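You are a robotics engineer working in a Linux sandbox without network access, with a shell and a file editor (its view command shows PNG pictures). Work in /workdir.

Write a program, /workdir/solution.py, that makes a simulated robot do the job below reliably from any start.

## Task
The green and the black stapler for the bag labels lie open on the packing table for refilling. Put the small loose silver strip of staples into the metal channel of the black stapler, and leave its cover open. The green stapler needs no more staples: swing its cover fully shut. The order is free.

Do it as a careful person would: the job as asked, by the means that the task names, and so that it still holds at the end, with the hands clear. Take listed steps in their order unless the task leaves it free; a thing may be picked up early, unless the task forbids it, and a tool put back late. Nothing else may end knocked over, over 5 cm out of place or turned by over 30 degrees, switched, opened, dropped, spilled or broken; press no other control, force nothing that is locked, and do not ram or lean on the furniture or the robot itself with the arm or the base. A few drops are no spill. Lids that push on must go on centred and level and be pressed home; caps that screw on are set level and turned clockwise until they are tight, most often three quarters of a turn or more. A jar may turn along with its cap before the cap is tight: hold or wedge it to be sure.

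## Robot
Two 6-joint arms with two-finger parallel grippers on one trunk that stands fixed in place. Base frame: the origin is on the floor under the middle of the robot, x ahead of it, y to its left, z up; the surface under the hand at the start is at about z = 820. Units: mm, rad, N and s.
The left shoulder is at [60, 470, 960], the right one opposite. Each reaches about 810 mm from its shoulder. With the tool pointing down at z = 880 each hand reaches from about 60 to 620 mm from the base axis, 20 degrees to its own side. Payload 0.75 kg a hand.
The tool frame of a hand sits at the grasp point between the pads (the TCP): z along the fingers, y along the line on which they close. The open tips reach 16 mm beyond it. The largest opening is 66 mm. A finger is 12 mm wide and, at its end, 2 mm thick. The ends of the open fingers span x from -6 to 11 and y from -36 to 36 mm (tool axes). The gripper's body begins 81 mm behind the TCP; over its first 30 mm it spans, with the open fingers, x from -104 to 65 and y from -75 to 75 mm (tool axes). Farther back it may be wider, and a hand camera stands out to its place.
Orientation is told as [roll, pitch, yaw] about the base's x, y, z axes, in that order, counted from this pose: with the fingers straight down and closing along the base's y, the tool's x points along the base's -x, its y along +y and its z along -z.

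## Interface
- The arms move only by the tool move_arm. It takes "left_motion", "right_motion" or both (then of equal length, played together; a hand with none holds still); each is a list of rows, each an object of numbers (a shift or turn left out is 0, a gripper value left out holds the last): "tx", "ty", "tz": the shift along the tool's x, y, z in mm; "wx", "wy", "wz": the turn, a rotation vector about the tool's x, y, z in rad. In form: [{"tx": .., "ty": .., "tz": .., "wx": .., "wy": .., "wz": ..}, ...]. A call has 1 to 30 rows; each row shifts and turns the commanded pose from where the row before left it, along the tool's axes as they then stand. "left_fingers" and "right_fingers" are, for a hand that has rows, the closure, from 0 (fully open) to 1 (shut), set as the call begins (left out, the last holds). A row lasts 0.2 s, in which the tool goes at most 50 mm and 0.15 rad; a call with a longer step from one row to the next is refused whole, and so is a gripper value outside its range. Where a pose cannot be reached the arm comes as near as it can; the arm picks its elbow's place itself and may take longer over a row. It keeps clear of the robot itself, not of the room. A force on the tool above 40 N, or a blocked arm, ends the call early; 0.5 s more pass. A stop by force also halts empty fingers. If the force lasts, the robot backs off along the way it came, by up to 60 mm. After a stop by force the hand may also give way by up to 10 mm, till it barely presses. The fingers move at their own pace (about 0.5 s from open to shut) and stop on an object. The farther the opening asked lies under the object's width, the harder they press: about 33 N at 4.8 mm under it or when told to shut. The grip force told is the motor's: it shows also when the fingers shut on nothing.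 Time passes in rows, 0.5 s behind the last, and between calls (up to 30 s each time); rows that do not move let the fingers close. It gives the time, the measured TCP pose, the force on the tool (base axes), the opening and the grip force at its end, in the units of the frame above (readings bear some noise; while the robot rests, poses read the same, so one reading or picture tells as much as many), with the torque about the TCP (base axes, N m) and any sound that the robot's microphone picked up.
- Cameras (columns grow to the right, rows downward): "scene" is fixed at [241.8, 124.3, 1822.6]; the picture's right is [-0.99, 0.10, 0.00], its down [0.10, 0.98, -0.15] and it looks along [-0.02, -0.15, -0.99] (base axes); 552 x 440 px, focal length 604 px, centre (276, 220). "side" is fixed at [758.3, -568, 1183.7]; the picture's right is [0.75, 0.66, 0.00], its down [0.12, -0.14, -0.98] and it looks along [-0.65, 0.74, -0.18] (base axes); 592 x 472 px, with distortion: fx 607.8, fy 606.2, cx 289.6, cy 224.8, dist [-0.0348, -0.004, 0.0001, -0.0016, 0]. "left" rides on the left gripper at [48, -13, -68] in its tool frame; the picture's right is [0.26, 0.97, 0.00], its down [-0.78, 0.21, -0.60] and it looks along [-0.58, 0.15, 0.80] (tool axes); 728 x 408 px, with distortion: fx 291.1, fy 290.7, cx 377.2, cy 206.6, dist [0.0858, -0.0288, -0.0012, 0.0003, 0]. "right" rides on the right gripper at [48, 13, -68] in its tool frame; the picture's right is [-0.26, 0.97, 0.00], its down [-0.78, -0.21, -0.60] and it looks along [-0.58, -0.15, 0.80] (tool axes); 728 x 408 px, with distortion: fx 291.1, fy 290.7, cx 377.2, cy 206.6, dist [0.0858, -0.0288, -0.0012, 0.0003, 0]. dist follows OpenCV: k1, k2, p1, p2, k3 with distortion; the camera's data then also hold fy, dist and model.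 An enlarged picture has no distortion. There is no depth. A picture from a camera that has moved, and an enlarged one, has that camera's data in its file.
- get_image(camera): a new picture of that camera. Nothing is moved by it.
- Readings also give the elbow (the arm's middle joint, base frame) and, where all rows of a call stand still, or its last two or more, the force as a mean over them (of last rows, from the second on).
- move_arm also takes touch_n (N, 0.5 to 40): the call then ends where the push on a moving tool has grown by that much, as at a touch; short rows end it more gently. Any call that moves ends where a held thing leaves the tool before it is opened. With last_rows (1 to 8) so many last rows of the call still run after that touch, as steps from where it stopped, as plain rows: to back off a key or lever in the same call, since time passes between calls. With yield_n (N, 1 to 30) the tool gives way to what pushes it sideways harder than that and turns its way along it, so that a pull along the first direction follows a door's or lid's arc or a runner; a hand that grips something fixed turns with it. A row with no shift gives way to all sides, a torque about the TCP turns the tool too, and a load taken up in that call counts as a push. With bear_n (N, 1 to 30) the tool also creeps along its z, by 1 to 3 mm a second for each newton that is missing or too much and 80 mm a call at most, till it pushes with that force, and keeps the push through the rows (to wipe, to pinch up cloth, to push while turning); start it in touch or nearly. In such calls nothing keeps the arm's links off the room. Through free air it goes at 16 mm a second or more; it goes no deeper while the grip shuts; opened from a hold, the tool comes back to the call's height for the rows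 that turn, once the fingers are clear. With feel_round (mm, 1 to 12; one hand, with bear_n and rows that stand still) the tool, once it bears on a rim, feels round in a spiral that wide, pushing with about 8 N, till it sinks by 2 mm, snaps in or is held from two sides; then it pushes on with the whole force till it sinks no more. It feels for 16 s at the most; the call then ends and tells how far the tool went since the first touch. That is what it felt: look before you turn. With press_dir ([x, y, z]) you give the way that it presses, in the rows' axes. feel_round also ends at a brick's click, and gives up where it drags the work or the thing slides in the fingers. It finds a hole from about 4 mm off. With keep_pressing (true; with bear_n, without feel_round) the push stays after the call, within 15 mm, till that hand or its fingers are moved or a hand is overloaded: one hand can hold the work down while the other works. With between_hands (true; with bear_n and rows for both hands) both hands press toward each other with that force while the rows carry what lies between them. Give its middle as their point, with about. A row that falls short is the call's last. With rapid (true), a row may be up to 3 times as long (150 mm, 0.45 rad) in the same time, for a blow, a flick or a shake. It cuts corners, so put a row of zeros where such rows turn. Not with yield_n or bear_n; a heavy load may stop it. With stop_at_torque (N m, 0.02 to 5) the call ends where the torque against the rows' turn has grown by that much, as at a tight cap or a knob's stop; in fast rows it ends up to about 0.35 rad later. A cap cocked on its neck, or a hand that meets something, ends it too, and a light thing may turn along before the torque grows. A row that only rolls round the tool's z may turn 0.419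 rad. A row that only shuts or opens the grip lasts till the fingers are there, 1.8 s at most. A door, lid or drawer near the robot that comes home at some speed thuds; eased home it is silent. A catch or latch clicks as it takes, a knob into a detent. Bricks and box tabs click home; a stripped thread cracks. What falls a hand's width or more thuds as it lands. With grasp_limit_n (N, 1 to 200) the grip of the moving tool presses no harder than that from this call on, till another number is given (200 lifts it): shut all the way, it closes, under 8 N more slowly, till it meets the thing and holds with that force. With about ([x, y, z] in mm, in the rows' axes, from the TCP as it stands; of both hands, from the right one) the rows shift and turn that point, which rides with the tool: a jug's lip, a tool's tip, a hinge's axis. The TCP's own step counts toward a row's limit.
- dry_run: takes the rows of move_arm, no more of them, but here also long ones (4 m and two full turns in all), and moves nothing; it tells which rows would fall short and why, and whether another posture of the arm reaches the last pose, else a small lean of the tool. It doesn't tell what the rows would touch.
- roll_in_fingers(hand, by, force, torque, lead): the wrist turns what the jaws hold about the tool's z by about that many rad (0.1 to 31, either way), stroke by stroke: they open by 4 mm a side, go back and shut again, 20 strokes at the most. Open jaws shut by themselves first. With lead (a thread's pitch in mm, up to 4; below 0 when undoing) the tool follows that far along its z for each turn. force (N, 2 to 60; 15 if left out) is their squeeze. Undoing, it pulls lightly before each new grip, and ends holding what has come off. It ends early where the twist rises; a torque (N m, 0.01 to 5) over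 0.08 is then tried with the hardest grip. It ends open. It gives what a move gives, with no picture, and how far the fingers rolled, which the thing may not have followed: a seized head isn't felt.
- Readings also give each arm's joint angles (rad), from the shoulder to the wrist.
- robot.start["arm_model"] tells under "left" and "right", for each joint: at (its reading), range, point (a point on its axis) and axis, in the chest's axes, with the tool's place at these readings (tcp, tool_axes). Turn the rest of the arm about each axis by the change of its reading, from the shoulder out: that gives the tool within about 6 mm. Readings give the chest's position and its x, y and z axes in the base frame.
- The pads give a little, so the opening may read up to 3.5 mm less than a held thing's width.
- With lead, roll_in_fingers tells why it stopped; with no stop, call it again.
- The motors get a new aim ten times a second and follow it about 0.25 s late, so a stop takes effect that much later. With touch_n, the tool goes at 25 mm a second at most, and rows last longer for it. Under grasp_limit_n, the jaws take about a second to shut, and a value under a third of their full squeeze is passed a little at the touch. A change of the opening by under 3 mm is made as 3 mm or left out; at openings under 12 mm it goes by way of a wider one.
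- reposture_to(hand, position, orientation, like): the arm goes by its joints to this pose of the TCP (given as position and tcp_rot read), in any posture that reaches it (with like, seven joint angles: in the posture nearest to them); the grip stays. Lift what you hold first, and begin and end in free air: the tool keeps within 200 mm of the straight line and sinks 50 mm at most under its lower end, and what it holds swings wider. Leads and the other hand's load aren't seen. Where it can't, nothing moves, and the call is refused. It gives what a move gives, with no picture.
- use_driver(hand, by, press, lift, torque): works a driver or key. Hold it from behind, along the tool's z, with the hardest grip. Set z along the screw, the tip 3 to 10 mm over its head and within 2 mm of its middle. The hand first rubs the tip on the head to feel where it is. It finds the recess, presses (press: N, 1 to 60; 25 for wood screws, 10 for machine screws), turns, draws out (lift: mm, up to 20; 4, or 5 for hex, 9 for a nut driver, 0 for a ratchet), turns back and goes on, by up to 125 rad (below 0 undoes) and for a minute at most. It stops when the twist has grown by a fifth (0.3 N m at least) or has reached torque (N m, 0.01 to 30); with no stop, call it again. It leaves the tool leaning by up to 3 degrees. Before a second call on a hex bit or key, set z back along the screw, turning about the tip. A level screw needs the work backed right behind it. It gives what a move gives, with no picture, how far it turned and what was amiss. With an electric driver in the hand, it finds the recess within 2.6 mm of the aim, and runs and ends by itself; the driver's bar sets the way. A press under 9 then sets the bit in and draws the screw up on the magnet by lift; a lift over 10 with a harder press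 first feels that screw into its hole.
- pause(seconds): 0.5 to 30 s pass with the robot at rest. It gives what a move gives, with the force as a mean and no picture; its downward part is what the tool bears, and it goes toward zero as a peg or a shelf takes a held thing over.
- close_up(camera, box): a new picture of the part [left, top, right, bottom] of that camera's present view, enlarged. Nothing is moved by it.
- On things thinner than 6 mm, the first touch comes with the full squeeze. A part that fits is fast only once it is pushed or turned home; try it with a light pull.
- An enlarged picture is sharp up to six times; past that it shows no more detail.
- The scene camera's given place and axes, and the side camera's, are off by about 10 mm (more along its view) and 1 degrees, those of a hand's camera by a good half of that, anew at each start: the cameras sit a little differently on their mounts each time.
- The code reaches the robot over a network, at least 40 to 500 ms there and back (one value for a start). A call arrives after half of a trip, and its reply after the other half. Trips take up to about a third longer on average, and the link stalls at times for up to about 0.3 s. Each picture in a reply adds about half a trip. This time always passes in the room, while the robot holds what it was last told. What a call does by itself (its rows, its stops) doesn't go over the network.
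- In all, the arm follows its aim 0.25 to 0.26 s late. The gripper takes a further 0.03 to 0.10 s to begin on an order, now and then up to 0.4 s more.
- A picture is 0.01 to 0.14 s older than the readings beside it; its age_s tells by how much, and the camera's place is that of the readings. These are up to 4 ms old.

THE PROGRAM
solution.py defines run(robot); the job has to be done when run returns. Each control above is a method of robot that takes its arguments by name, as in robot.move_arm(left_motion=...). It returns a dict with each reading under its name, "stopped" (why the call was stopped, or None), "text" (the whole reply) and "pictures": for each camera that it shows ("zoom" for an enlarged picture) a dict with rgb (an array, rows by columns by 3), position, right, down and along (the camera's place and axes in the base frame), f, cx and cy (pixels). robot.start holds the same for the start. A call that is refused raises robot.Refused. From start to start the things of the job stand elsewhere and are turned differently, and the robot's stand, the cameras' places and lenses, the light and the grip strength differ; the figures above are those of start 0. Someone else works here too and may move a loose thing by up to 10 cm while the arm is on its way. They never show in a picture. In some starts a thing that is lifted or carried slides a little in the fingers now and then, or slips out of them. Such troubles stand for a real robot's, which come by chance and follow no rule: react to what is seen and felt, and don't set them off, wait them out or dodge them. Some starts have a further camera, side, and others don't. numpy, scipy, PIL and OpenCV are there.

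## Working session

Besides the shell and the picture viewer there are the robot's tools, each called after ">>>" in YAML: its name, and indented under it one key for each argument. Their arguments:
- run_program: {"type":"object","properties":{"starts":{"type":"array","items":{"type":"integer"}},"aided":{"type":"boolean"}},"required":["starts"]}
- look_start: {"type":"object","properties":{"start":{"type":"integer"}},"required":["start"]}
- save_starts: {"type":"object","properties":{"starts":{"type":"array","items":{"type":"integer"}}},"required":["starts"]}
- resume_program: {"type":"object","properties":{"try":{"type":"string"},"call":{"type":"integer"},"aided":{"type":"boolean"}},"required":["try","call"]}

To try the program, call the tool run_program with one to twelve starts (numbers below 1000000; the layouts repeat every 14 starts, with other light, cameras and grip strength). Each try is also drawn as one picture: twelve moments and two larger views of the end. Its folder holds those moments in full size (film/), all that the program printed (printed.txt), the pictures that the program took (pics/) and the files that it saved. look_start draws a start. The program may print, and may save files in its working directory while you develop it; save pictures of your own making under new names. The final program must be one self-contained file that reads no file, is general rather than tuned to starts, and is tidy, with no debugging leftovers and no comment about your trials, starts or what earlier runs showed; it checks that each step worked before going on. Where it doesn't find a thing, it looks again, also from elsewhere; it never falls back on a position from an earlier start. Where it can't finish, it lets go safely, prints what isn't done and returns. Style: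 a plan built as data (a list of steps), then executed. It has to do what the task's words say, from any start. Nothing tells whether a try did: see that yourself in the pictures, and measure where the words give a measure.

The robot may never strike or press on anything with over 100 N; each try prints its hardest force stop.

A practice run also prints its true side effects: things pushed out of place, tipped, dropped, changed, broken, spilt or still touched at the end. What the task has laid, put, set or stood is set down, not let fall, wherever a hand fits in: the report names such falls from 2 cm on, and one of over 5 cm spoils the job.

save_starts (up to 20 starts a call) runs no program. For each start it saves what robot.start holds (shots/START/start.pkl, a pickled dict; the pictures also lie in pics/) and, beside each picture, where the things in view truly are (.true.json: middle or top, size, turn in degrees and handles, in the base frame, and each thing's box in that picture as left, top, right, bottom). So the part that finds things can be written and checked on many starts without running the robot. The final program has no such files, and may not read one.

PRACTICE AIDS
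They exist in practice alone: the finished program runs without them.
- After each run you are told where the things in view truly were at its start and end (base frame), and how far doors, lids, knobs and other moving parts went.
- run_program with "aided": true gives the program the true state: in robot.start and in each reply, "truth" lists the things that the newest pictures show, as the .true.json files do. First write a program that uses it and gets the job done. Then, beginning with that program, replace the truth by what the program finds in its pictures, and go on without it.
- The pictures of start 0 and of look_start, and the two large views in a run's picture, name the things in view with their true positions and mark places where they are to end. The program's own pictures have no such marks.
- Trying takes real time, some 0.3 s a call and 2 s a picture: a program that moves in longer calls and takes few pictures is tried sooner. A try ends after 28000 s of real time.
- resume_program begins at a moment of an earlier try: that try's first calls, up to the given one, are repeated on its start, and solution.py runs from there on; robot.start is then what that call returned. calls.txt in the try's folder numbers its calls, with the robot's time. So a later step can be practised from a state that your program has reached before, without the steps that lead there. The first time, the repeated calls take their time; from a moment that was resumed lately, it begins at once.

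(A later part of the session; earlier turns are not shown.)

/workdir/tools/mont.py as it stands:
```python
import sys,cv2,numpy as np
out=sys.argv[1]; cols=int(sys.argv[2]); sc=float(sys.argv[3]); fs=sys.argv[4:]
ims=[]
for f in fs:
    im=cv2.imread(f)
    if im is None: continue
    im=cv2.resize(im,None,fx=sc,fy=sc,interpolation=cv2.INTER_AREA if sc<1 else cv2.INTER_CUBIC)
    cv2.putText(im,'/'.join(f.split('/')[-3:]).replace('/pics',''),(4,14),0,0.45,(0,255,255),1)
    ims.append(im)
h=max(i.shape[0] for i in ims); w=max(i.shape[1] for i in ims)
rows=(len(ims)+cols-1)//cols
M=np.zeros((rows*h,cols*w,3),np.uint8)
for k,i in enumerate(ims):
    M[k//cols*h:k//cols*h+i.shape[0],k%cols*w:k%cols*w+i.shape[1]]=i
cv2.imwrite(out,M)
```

View /workdir/view/a.png

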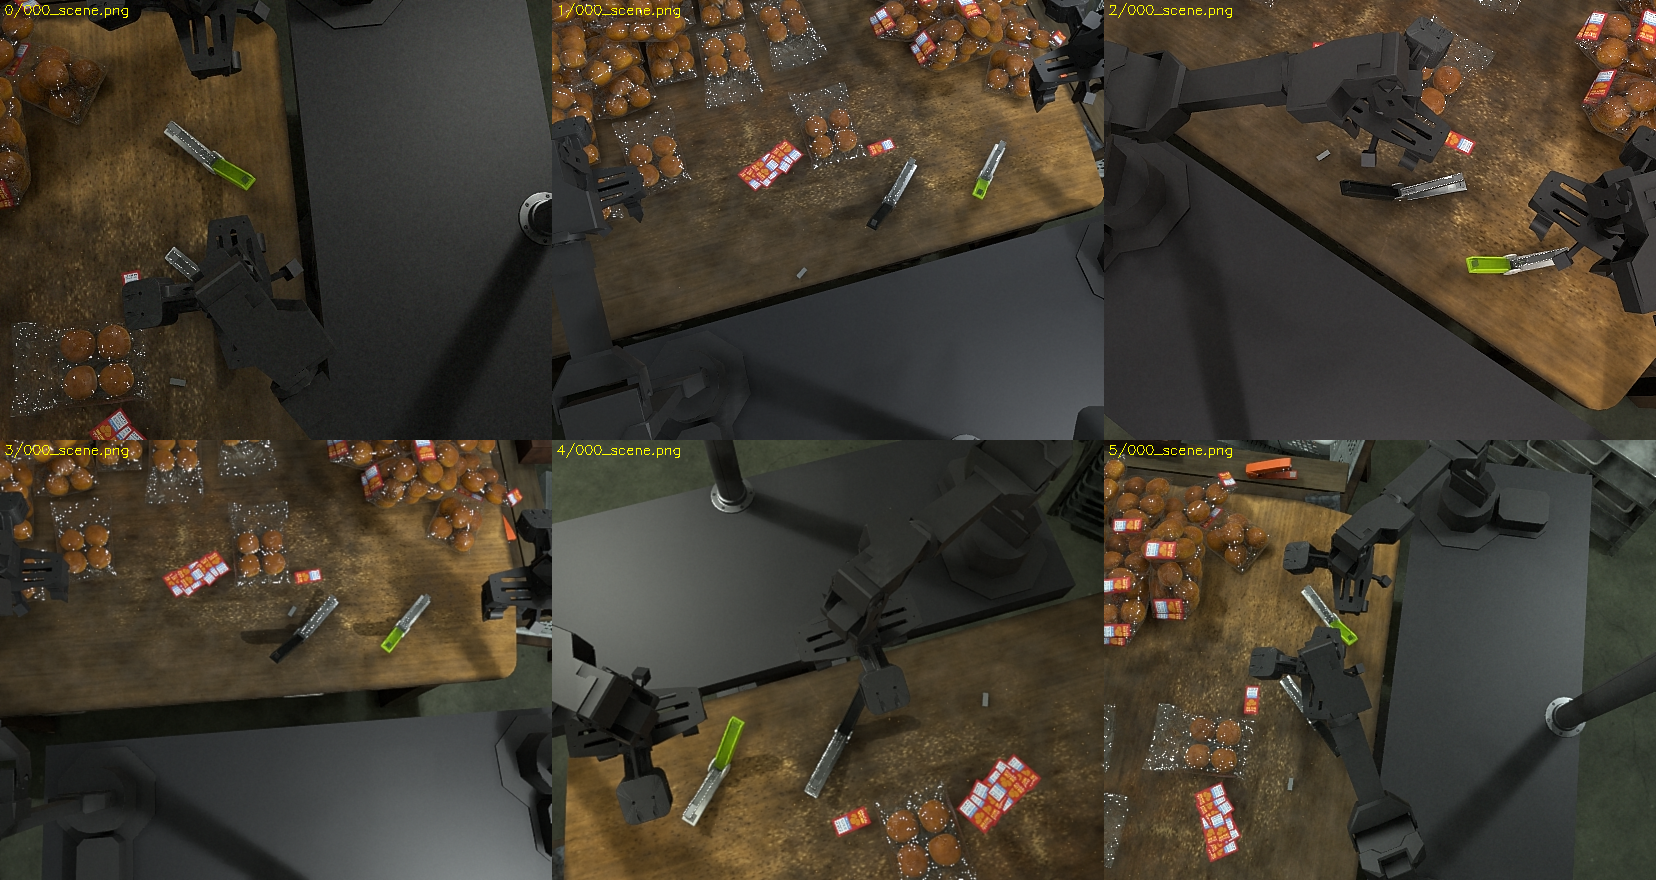

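View /workdir/view/b.png

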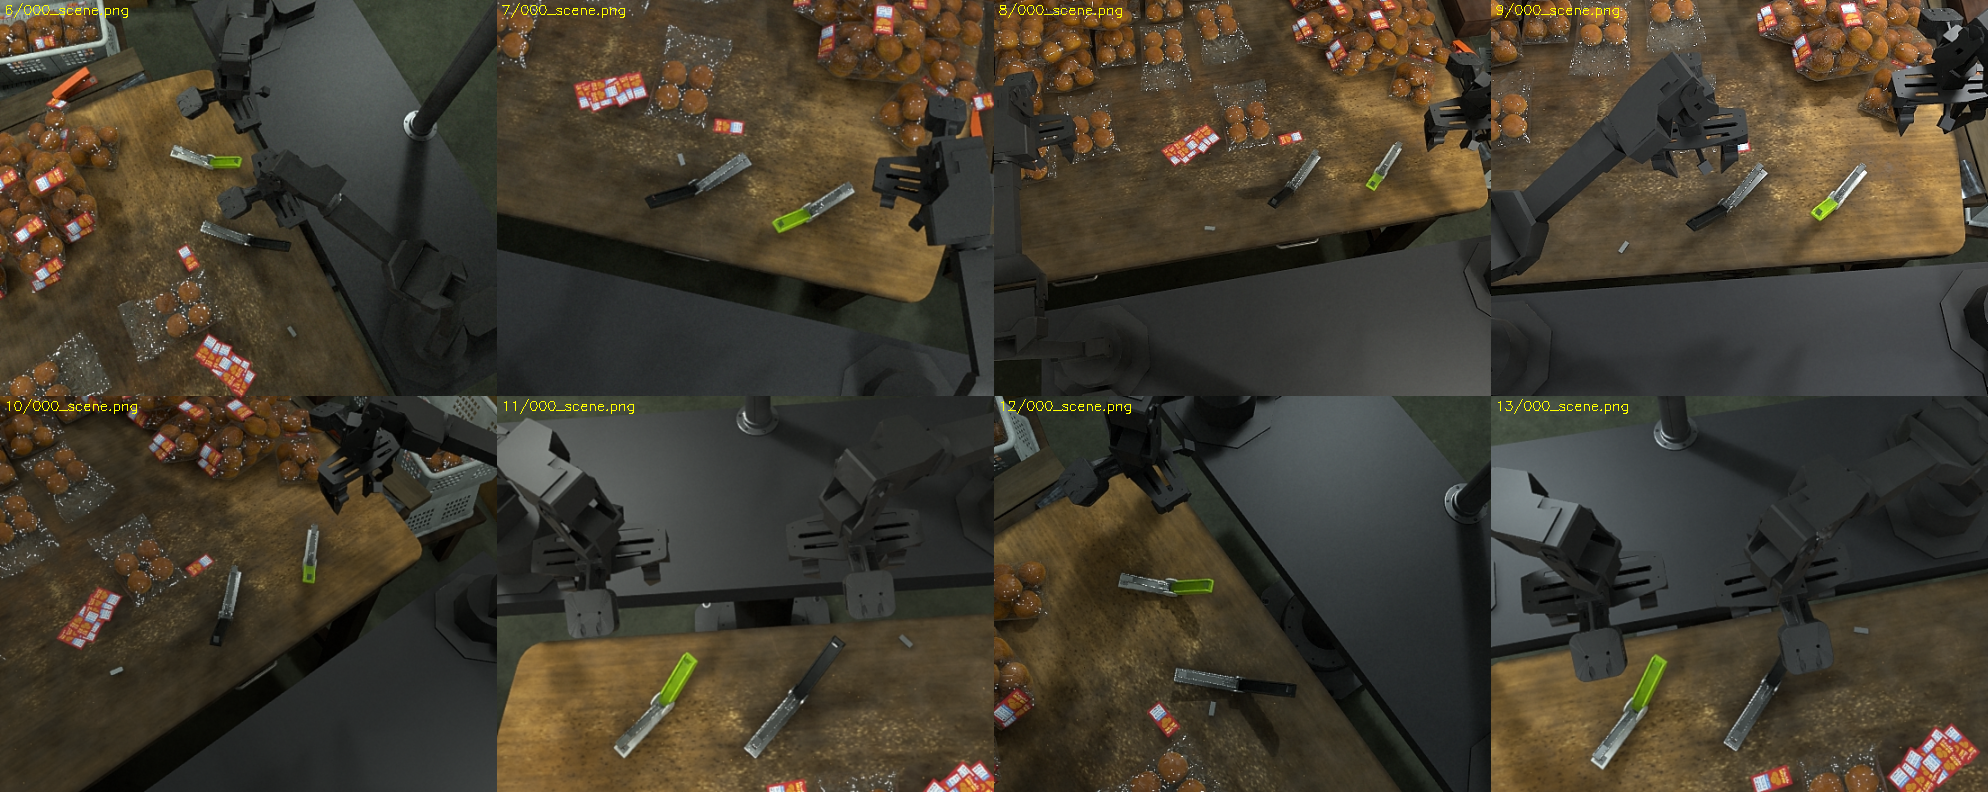

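```bash
cd /workdir; python3 tools/mont.py view/a.png 3 1 shots/{0,1,2,3,4,5}/pics/000_side.png;python3 tools/mont.py view/b.png 2 1 shots/{0,2,4,5,9,11}/pics/000_left.png
```

```text
(no output)
```

View /workdir/view/a.png

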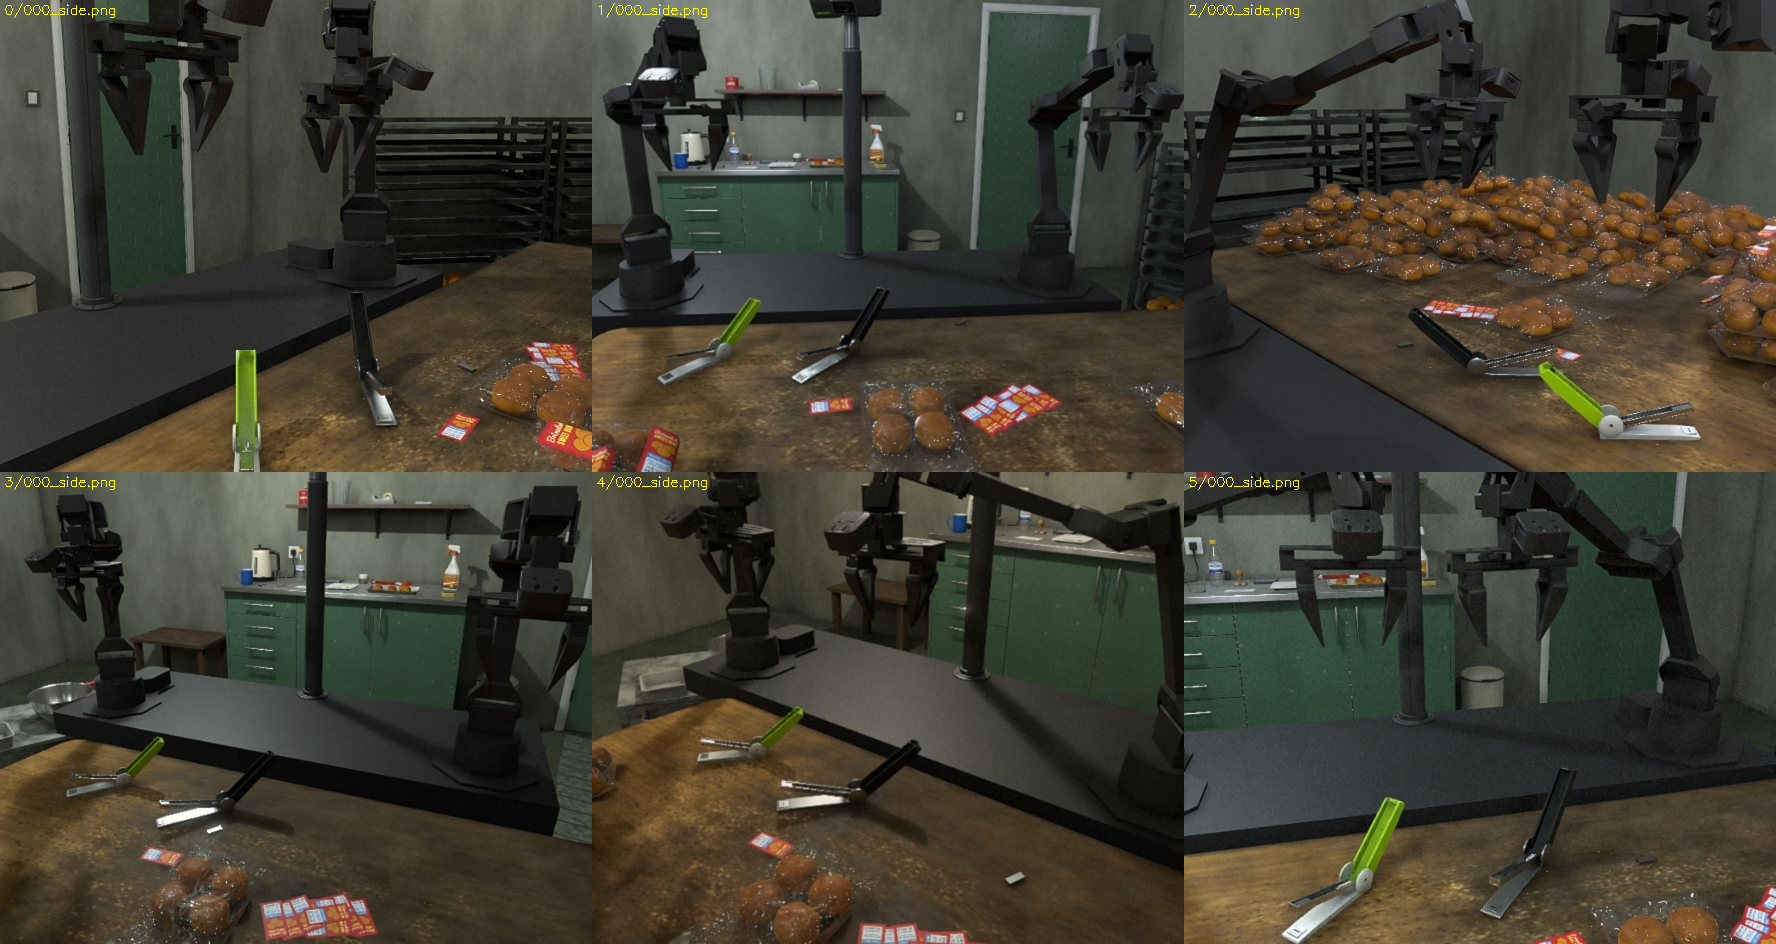

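View /workdir/view/b.png

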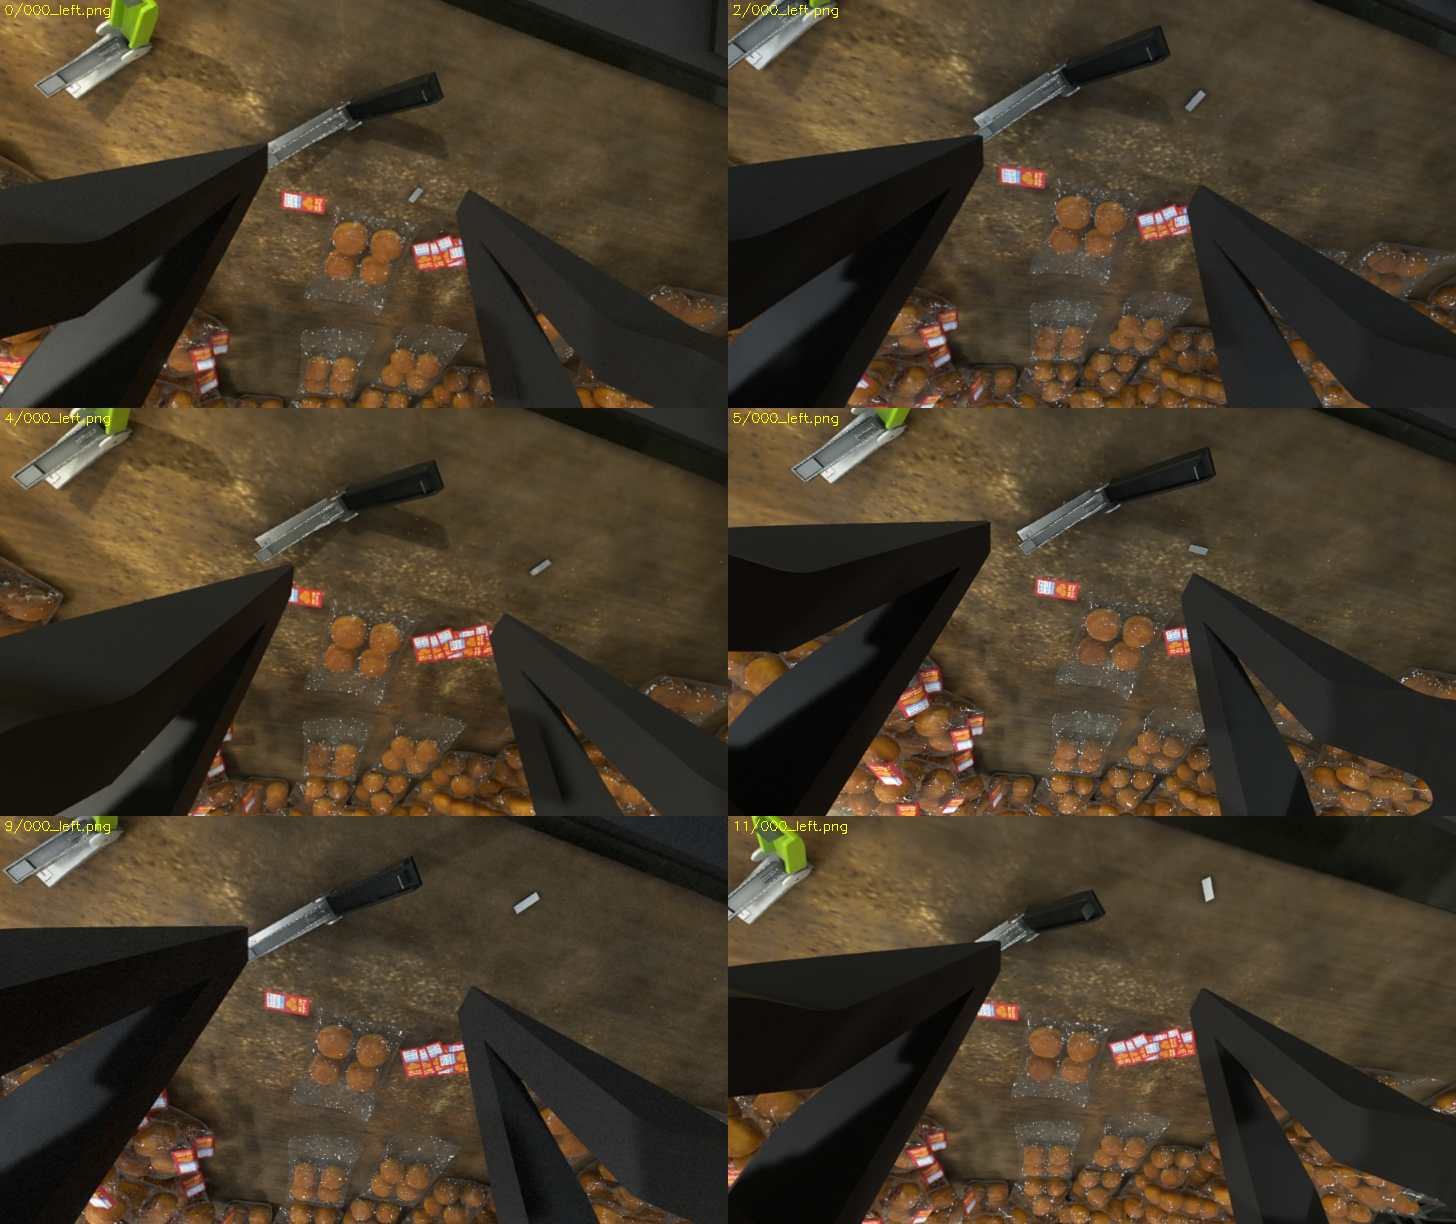

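```bash
cd /workdir; cat > tools/lib0.py <<'E'
import numpy as np, cv2, pickle, time
from scipy.spatial.transform import Rotation as Rot
R0=np.diag([-1.,1.,-1.])
def rpy2R(rpy): return Rot.from_euler('xyz',rpy).as_matrix()@R0
def R2rpy(R): return Rot.from_matrix(R@R0.T).as_euler('xyz')
class Arm:
    def __init__(s,robot,side):
        s.robot=robot; s.side=side; s.take(robot.start); s.cp=s.p.copy(); s.cR=s.R.copy()
    def take(s,r):
        s.r=r; s.p=np.array(r[s.side+'_position']); s.R=rpy2R(r[s.side+'_tcp_rot']); s.F=np.array(r[s.side+'_contact_force']); s.open=r[s.side+'_opening']
    def rows(s,p,R,step=30,turn=0.12,hold=0):
        rv=Rot.from_matrix(s.cR.T@R).as_rotvec(); d=np.array(p)-s.cp
        n=int(max(1,np.ceil(np.linalg.norm(d)/step),np.ceil(np.linalg.norm(rv)/turn)))
        out=[]; C=s.cR.copy()
        for i in range(n):
            t=C.T@d/n; w=rv/n
            out.append(dict(tx=float(t[0]),ty=float(t[1]),tz=float(t[2]),wx=float(w[0]),wy=float(w[1]),wz=float(w[2])))
            C=C@Rot.from_rotvec(w).as_matrix()
        return out+[{'tx':0.0}]*hold
    def go(s,p,R=None,fingers=None,step=30,hold=0,**kw):
        R=s.cR if R is None else R
        rows=s.rows(p,R,step,hold=hold)
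        while rows:
            a={s.side+'_motion':rows[:30]}; rows=rows[30:]
            if fingers is not None: a[s.side+'_fingers']=fingers
            r=s.robot.move_arm(**a,**kw); s.take(r)
        s.cp=np.array(p,float); s.cR=R
        print(s.side,'t',r['clock'],'cmd',np.round(s.cp,1),np.round(R2rpy(R),3),'got',s.p,r[s.side+'_tcp_rot'],'F',s.F,'op',s.open,'stop',r['stopped'],list(r['pictures']))
        return r
E
cat tools/lib0.py > solution.py; cat >> solution.py <<'E'
def run(robot):
    print([a for a in dir(robot) if not a.startswith('_')])
    L=Arm(robot,'left'); Rr=Arm(robot,'right')
    th={t['name']:t for t in robot.start['truth']} if isinstance(robot.start['truth'],list) else robot.start['truth']
    print(th.keys())
    r=L.go([382,28,1000],rpy2R([0,0,-np.pi/4]))
    print(r['text']); print(r.keys())
    r=L.go([382,28,1000])
    r=L.go([382,28,1000])
    r=robot.get_image(camera='left'); print(r['text'], r.keys())
    r=L.go([382,28,930],fingers=0.0)
    r=robot.get_image(camera='left')
    r=robot.close_up(camera='left',box=[250,50,500,300]); print(r['text'], {k:v for k,v in r['pictures']['zoom'].items() if k!='rgb'}, r['pictures']['zoom']['rgb'].shape)
    r=L.go([382,28,890],fingers=0.0)
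    r=robot.get_image(camera='left')
    r=robot.close_up(camera='left',box=[250,50,500,300])
    r=robot.close_up(camera='side',box=[320,330,440,450])
    r=robot.close_up(camera='side',box=[190,350,310,470])
    r=L.go([382,28,890],fingers=1.0,hold=3)
    r=robot.get_image(camera='left')
    r=robot.close_up(camera='left',box=[300,100,460,260])
    r=L.go([382,28,1000],fingers=0.0)
    r=L.go([419,202,950],rpy2R([0,0,-0.26]))
    r=L.go([419,202,870])
    r=robot.get_image(camera='left')
    r=robot.close_up(camera='left',box=[300,50,460,210])
    r=L.go([419,202,1000])
    r=Rr.go([362,-182,1000],rpy2R([0,0,-np.pi/4]))
    r=robot.get_image(camera='right')
    r=Rr.go([362,-182,930],rpy2R([0,0,-np.pi/4]))
    r=robot.get_image(camera='right')
    r=robot.close_up(camera='right',box=[230,0,530,300])
    r=Rr.go([362,-182,1000],rpy2R([0,0,np.pi/4]))
    r=robot.get_image(camera='right')
    r=robot.close_up(camera='right',box=[230,0,530,300])
E
```

```text
(no output)
```

>>> run_program:
  starts: [0]
  aided: true

```text
start 0: the program ran to its end; ended at 32 s after 29 calls; force stops 0; side effects: none; picture: runs/002_start0/film.png
truly, at the start (base frame, mm): staple strip middle [419.0, 202.0, 822.0], turned 165.0 degrees; black stapler staple channel top [382.0, 28.0, 848.0], turned -45.0 degrees; green stapler cover middle [300.0, -120.0, 865.0], turned to 125.0 degrees (shut 4.0, open 125.0); black stapler cover middle [295.0, 115.0, 872.0], turned to 125.0 degrees (shut 4.0, open 125.0); black stapler magazine middle [372.0, 38.0, 845.0], turned to 14.0 degrees (shut 14.0, open 0.0); black stapler middle [369.0, 41.0, 835.0], turned -45.0 degrees; green stapler magazine middle [365.0, -185.0, 843.0], turned to 14.0 degrees (shut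 14.0, open 0.0); green stapler middle [362.0, -182.0, 835.0], turned -45.0 degrees; paper label middle [482.0, 48.0, 820.0], its own corners [[470.0, 16.0, 820.0], [500.0, 19.0, 820.0], [494.0, 80.0, 820.0], [464.0, 77.0, 820.0]], 100% lying open; sweet bun middle [514.0, 131.0, 839.0]; sweet bun middle [513.0, 188.0, 838.0]; sweet bun middle [571.0, 129.0, 839.0]; open film bag middle [571.0, 157.0, 835.0]; sweet bun middle [571.0, 187.0, 839.0]; paper label middle [493.0, 305.0, 821.0], its own corners [[492.0, 339.0, 821.0], [465.0, 325.0, 821.0], [494.0, 270.0, 820.0], [521.0, 285.0, 820.0]], 100% lying open; paper label middle [532.0, 262.0, 821.0], its own corners [[498.0, 258.0, 821.0], [514.0, 233.0, 820.0], [566.0, 266.0, 820.0], [550.0, 291.0, 821.0]], 100% lying open
truly, at the end (base frame, mm): staple strip middle [419.0, 202.0, 822.0], turned 165.0 degrees; black stapler staple channel top [382.0, 28.0, 848.0], turned -45.0 degrees; green stapler cover middle [300.0, -120.0, 865.0], turned to 125.0 degrees (shut 4.0, open 125.0); green stapler magazine middle [365.0, -185.0, 843.0], turned to 14.0 degrees (shut 14.0, open 0.0); green stapler middle [362.0, -182.0, 835.0], turned -45.0 degrees; sweet bun middle [513.0, 188.0, 838.0]; black stapler cover middle [295.0, 115.0, 872.0], turned to 125.0 degrees (shut 4.0, open 125.0); sweet bun middle [514.0, 131.0, 839.0]; paper label middle [493.0, 305.0, 821.0], its own corners [[492.0, 339.0, 821.0], [465.0, 325.0, 821.0], [494.0, 270.0, 820.0], [521.0, 285.0, 820.0]], 100% lying open; paper label middle [532.0, 262.0, 821.0], its own corners [[498.0, 258.0, 821.0], [514.0, 233.0, 820.0], [566.0, 266.0, 820.0], [550.0, 291.0, 821.0]], 100% lying open; paper label middle [508.0, 296.0, 821.0], its own corners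 [[475.0, 285.0, 821.0], [496.0, 264.0, 820.0], [541.0, 307.0, 820.0], [520.0, 328.0, 821.0]], 100% lying open; paper label middle [526.0, 278.0, 821.0], its own corners [[493.0, 269.0, 821.0], [512.0, 246.0, 820.0], [559.0, 286.0, 820.0], [540.0, 309.0, 821.0]], 100% lying open; sweet bun middle [571.0, 187.0, 839.0]; paper label middle [482.0, 322.0, 820.0], its own corners [[475.0, 356.0, 821.0], [451.0, 337.0, 820.0], [489.0, 288.0, 820.0], [513.0, 307.0, 820.0]], 100% lying open; open film bag middle [571.0, 157.0, 835.0]; paper label middle [498.0, 326.0, 821.0], its own corners [[502.0, 292.0, 821.0], [527.0, 308.0, 821.0], [494.0, 360.0, 821.0], [469.0, 344.0, 821.0]], 100% lying open
truly, parts that move: green stapler cover turns from 4 (shut) to 125 (open) degrees: 125 at the start, 125 to 125 on the way, 125 at the end; black stapler cover turns from 4 (shut) to 125 (open) degrees: 125 at the start, 125 to 125 on the way, 125 at the end; black stapler magazine turns from 14 (shut) to 0 (open) degrees: 14 at the start, 14 to 14 on the way, 14 at the end; green stapler magazine turns from 14 (shut) to 0 (open) degrees: 14 at the start, 14 to 14 on the way, 14 at the end
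p_rot', 'left_contact_force', 'left_wrist_torque', 'left_opening', 'left_finger_force', 'left_joint angles', 'left_elbow', 'right_position', 'right_tcp_rot', 'right_contact_force', 'right_wrist_torque', 'right_opening', 'right_finger_force', 'right_joint angles', 'right_elbow', "left joints allow a turn about the tool's z of", 'chest position', 'chest axes', 'truth', 'pictures'])
left t 3.2 cmd [ 382.   28. 1000.] [ 0.     0.    -0.785] got [ 381.6   28.7 1004.4] [-0.004, -0.003, -0.785] F [-17.4  23.8  -9. ] op 66.0 stop None []
left t 4.2 cmd [ 382.   28. 1000.] [ 0.     0.    -0.785] got [ 381.7   28.7 1004.4] [-0.003, -0.003, -0.783] F [-16.6  21.5  -8.7] op 66.0 stop None []
taken dict_keys(['stopped', 'text', 'taken', 'truth', 'pictures'])
left t 6.2 cmd [382.  28. 930.] [ 0.     0.    -0.785] got [382.3  28.5 913.9] [0.002, 0.032, -0.784] F [ 19.6 -27.5   2.9] op 66.0 stop None []
1.66 times; it has an f, cx and cy of its own {'position': array([341.5,  51.6, 982.7]), 'right': array([0.5009, 0.8654, 0.0107]), 'down': array([ 0.7066, -0.4161,  0.5724]), 'along': array([ 0.4998, -0.2792, -0.8199]), 'f': 483.4, 'cx': 367.5, 'cy': 254.4, 'age_s': 0.052} (409, 728, 3)
left t 8.4 cmd [382.  28. 890.] [ 0.     0.    -0.785] got [382.7  27.6 886.5] [-0.002, 0.01, -0.783] F [ 12.5 -17.4   2.8] op 66.0 stop None []
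left t 12.4 cmd [382.  28. 890.] [ 0.     0.    -0.785] got [382.3  28.2 884.1] [-0.004, 0.01, -0.783] F [ 3.7 -6.  -0.3] op 0.0 stop None []
left t 15.1 cmd [ 382.   28. 1000.] [ 0.     0.    -0.785] got [ 382.    29.2 1002.9] [-0.004, -0.005, -0.784] F [-18.5  26.4 -10.9] op 66.0 stop None []
left t 17.4 cmd [419. 202. 950.] [ 0.    0.   -0.26] got [418.9 200.8 942.3] [0.004, 0.024, -0.269] F [ 17.2 -13.3   1.4] op 66.0 stop None []
left t 18.8 cmd [419. 202. 870.] [ 0.    0.   -0.26] got [421.2 199.6 879.2] [-0.01, -0.011, -0.263] F [ 4.8 -0.9  7.3] op 66.0 stop None []
left t 21.7 cmd [ 419.  202. 1000.] [ 0.    0.   -0.26] got [419.  201.5 983.3] [0.005, 0.033, -0.267] F [ -2.5  -0.1 -10. ] op 66.0 stop None []
right t 23.9 cmd [ 362. -182. 1000.] [ 0.     0.    -0.785] got [ 361.5 -179.6 1006.8] [0.009, 0.002, -0.778] F [1.5 1.7 6.2] op 66.0 stop None []
right t 25.9 cmd [ 362. -182.  930.] [ 0.     0.    -0.785] got [ 363.7 -179.5  937.7] [0.009, 0.002, -0.784] F [2.1 2.  7.1] op 66.0 stop None []
right t 30.5 cmd [ 362. -182. 1000.] [0.    0.    0.785] got [ 361.6 -182.7  985.8] [0.002, 0.035, 0.782] F [-1.1  0.2 -9. ] op 66.0 stop None []
```

```bash
cd /workdir; ls runs/002_start0 runs/002_start0/*/; head -c 3500 runs/002_start0/printed.txt; cat runs/002_start0/calls.txt | cut -c1-200
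```

```text
runs/002_start0:
calls.txt
film
film.png
pics
printed.txt
solution.py

runs/002_start0/film/:
00_0s.png
01_6s.png
02_6s.png
03_12s.png
04_12s.png
05_19s.png
06_19s.png
07_24s.png
08_24s.png
09_31s.png
10_31s.png
11_32s.png

runs/002_start0/pics/:
000_left.json
000_left.png
000_right.json
000_right.png
000_scene.json
000_scene.png
000_side.json
000_side.png
004_left.json
004_left.png
007_left.json
007_left.png
008_zoom.json
008_zoom.png
010_left.json
010_left.png
011_zoom.json
011_zoom.png
012_zoom.json
012_zoom.png
013_zoom.json
013_zoom.png
016_left.json
016_left.png
017_zoom.json
017_zoom.png
022_left.json
022_left.png
023_zoom.json
023_zoom.png
027_right.json
027_right.png
029_right.json
029_right.png
030_zoom.json
030_zoom.png
033_right.json
033_right.png
034_zoom.json
034_zoom.png
['Refused', 'start']
dict_keys(['staple strip', 'black stapler staple channel', 'green stapler cover', 'black stapler cover', 'black stapler magazine', 'black stapler', 'green stapler magazine', 'green stapler', 'paper label', 'sweet bun', 'open film bag'])
left t 2.2 cmd [ 382.   28. 1000.] [ 0.     0.    -0.785] got [ 380.6   28.7 1004.5] [-0.002, -0.003, -0.784] F [-20.2  28.3 -12.8] op 66.0 stop None []
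clock: 2.2
left_position: [380.6, 28.7, 1004.5]
left_tcp_rot: [-0.002, -0.003, -0.784]
left_contact_force: [-20.2, 28.3, -12.8]
left_wrist_torque: [-0.26, -0.33, 0.04]
left_opening: 66.0
left_finger_force: 0.1
left_joint angles: [0.941, 0.784, 0.0, 0.538, 0.002, 1.817, 0.159]
left_elbow: [210.1, 265.1, 1130.1]
right_position: [289.3, -204.1, 1161.1]
right_tcp_rot: [-0.005, 0.005, 0.0]
right_contact_force: [-0.9, -0.4, -0.5]
right_wrist_torque: [-0.16, 0.03, -0.03]
right_opening: 66.0
right_finger_force: 0.1
right_joint angles: [0.859, 0.038, 0.0, 1.182, 0.002, 1.93, 0.857]
right_elbow: [106.0, -416.1, 1257.0]
left joints allow a turn about the tool's z of: [3.142, -2.793]
chest position: [0.0, 0.0, 960.1]
chest axes: [[1.0, 0.0, 0.0], [0.0, 1.0, 0.0], [0.0, 0.0, 1.0]]
dict_keys(['stopped', 'text', 'clock', 'left_position', 'left_tcp_rot', 'left_contact_force', 'left_wrist_torque', 'left_opening', 'left_finger_force', 'left_joint angles', 'left_elbow', 'right_position', 'right_tcp_rot', 'right_contact_force', 'right_wrist_torque', 'right_opening', 'right_finger_force', 'right_joint angles', 'right_elbow', "left joints allow a turn about the tool's z of", 'chest position', 'chest axes', 'truth', 'pictures'])
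left t 3.2 cmd [ 382.   28. 1000.] [ 0.     0.    -0.785] got [ 381.6   28.7 1004.4] [-0.004, -0.003, -0.785] F [-17.4  23.8  -9. ] op 66.0 stop None []
left t 4.2 cmd [ 382.   28. 1000.] [ 0.     0.    -0.785] got [ 381.7   28.7 1004.4] [-0.003, -0.003, -0.783] F [-16.6  21.5  -8.7] op 66.0 stop None []
taken dict_keys(['stopped', 'text', 'taken', 'truth', 'pictures'])
left t 6.2 cmd [382.  28. 930.] [ 0.     0.    -0.785] got [382.3  28.5 913.9] [0.002, 0.032, -0.784] F [ 19.6 -27.5   2.9] op 66.0 stop None []
1.66 times; it has an f, cx and cy of its own {'position': array([341.5,  51.6, 982.7]), 'right': array([0.5009, 0.8654, 0.0107]), 'down': array([ 0.7066, -0.4161,  0.5724]), 'along': array([ 0.4998, -0.2792, -0.8199]), 'f': 483.4, 'cx': 367.5, 'cy': 254.4, 'age_s': 0.052} (409, 728, 3)
left t 8.4 cmd [382.  28. 890.] [ 0.     0.    -0.785] got [382.7  27.6 886.5] [-0.002, 0.01, -0.783] F [ 12.5 -17.4   2.8] op 66.0 stop None []
left t 12.4 cmd [382.  28. 890.] [ 0.     0.    -0.785] got [382.3  28.2 884.1] [-0.004, 0.01, -0.783] F [ 3.7 -6.  -0.3] op 0.0 stop None []
left t 15.1 cmd [ 382.   28. 1000.] [ 0.     0.    -0.785] got [ 382.    29.2 1002.9] [-0.004, -0.005, -0.784] F [-18.5  26.4 -10.9] op 66.0 stop None []
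left t 17.4 cmd [419. 202. 950.] [ 0.    0.   -0.26] got [418.9 200.8 942.3] [0.004, 0.024, -0.269] F [ 17.2 -13.3   1.4] op 66.0 stop None []
left t 18.8 cmd [419. 202. 870.] [ 0.    0.   -0.26] got [421.2 199.6 879.2] [-0.01, -0.011, -0.263] F [ 4.8 -0.9  7.3] op 66.0 stop None []
left t 21.7 cmd [ 419.  202. 1000.] [ 0.    0.   -0.26] got [419.  201.5 983.3] [0.005, 0.033, -0.267] F [ -2.5  -0.1 -10. ] op 66.0 stop None []
right t 23.9 cmd [ 362. -182. 1000.] [ 0.     0.    -0.785] got [ 361.5 -179.6 1006.8] [0.009, 0.002, -0.778] F [1.5 1.7 6.2] op 66.0 stop None []
right t 25.9 cmd [ 362. -182.  930.] [ 1 2.2 s move_arm
2 3.2 s move_arm
3 4.2 s move_arm
4 4.6 s get_image
5 6.2 s move_arm
6 6.5 s get_image
7 7.0 s close_up
8 8.4 s move_arm
9 8.7 s get_image
10 9.2 s close_up
11 9.8 s close_up
12 10.2 s close_up
13 12.4 s move_arm
14 12.8 s get_image
15 13.3 s close_up
16 15.1 s move_arm
17 17.4 s move_arm
18 18.8 s move_arm
19 19.1 s get_image
20 19.7 s close_up
21 21.7 s move_arm
22 23.9 s move_arm
23 24.2 s get_image
24 25.9 s move_arm
25 26.2 s get_image
26 26.7 s close_up
27 30.5 s move_arm
28 30.9 s get_image
29 31.4 s close_up
```

View /workdir/runs/002_start0/film.png

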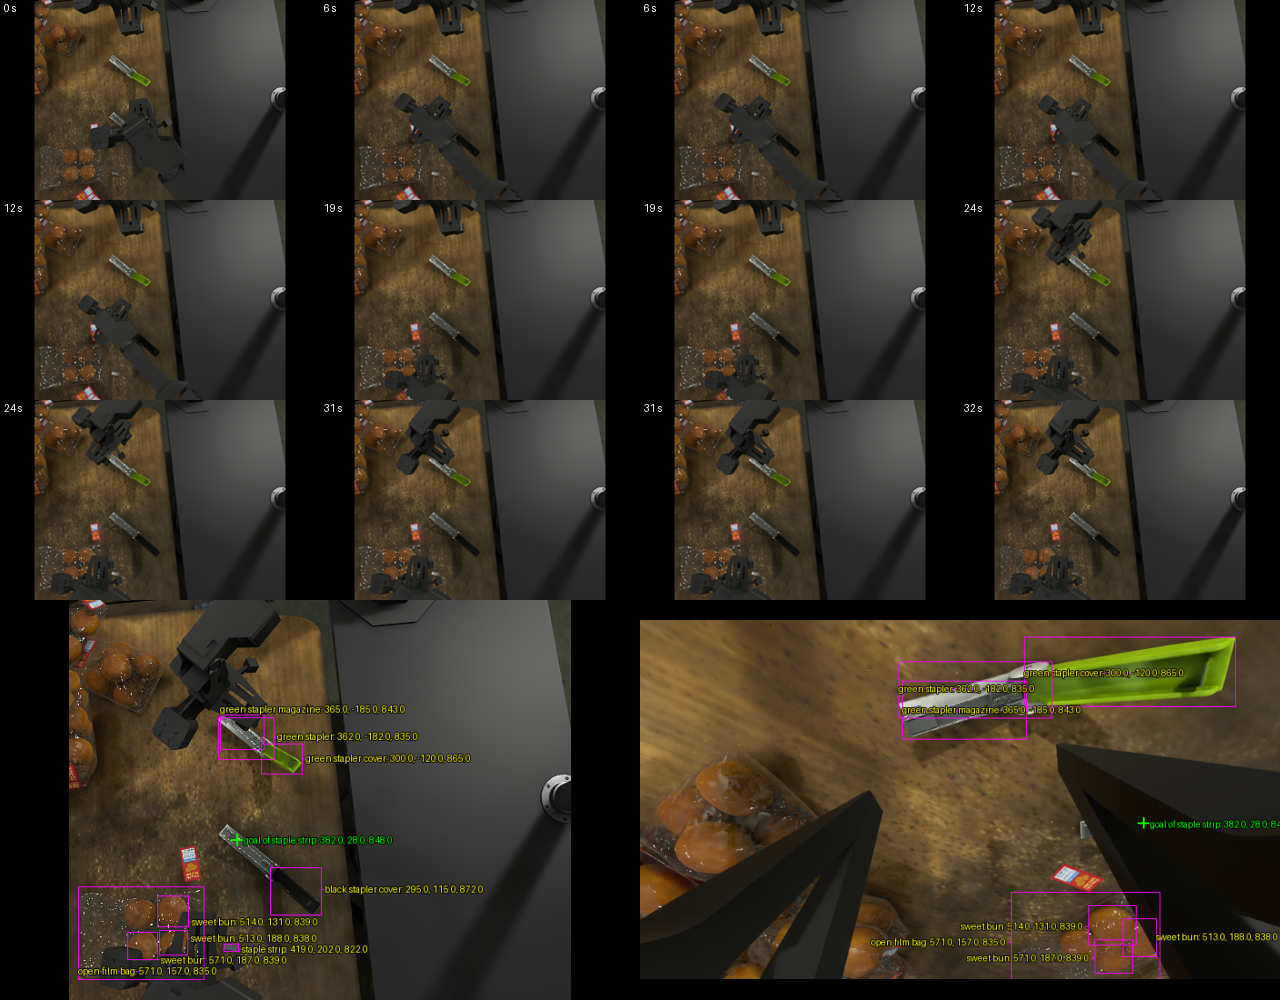

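```bash
cd /workdir; P=runs/002_start0/pics; python3 tools/mont.py view/a.png 2 1.2 $P/{004_left,007_left,008_zoom,010_left,011_zoom,016_left}.png;python3 tools/mont.py view/b.png 2 1.2 $P/{012_zoom,013_zoom,017_zoom,022_left,023_zoom,030_zoom}.png; python3 -c "
import cv2,glob
for f in sorted(glob.glob('$P/*zoom.png')): print(f,cv2.imread(f).shape,open(f[:-3]+'json').read())"
```

```text
runs/002_start0/pics/008_zoom.png (409, 728, 3) {"position": [341.5, 51.6, 982.7], "right": [0.5009, 0.8654, 0.0107], "down": [0.7066, -0.4161, 0.5724], "along": [0.4998, -0.2792, -0.8199], "f": 483.4, "cx": 367.5, "cy": 254.4, "age_s": 0.052}
runs/002_start0/pics/011_zoom.png (409, 728, 3) {"position": [341.3, 52.0, 954.7], "right": [0.5021, 0.8649, 0.0015], "down": [0.6986, -0.4066, 0.5887], "along": [0.5099, -0.2945, -0.8083], "f": 483.4, "cx": 367.5, "cy": 254.4, "age_s": 0.04}
runs/002_start0/pics/012_zoom.png (476, 592, 3) {"position": [758.3, -568.0, 1183.7], "right": [0.7502, 0.6612, 0.0], "down": [0.1223, -0.1388, -0.9827], "along": [-0.6498, 0.7373, -0.185], "f": 2372.0, "cx": -59.6, "cy": -412.2, "age_s": 0.095}
runs/002_start0/pics/013_zoom.png (476, 592, 3) {"position": [758.3, -568.0, 1183.7], "right": [0.7502, 0.6612, 0.0], "down": [0.1223, -0.1388, -0.9827], "along": [-0.6498, 0.7373, -0.185], "f": 2378.6, "cx": 451.1, "cy": -492.0, "age_s": 0.062}
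runs/002_start0/pics/017_zoom.png (409, 728, 3) {"position": [341.1, 52.4, 952.7], "right": [0.5017, 0.865, 0.0007], "down": [0.6995, -0.4061, 0.5881], "along": [0.509, -0.2946, -0.8088], "f": 748.9, "cx": 357.0, "cy": 271.3, "age_s": 0.029}
runs/002_start0/pics/023_zoom.png (409, 728, 3) {"position": [371.8, 201.0, 946.0], "right": [0.0059, 0.9999, -0.0125], "down": [0.7975, 0.0029, 0.6033], "along": [0.6033, -0.0135, -0.7974], "f": 759.4, "cx": 356.7, "cy": 399.6, "age_s": 0.032}
runs/002_start0/pics/030_zoom.png (409, 728, 3) {"position": [337.8, -138.0, 1004.4], "right": [0.8637, 0.504, 0.0083], "down": [0.4015, -0.6978, 0.5932], "along": [0.3047, -0.5089, -0.805], "f": 406.8, "cx": 360.3, "cy": 278.8, "age_s": 0.04}
runs/002_start0/pics/034_zoom.png (409, 728, 3) {"position": [320.5, -206.2, 1055.3], "right": [-0.501, 0.8655, -0.0061], "down": [0.7095, 0.4148, 0.5697], "along": [0.4955, 0.2811, -0.8218], "f": 406.8, "cx": 360.3, "cy": 278.8, "age_s": 0.022}
```

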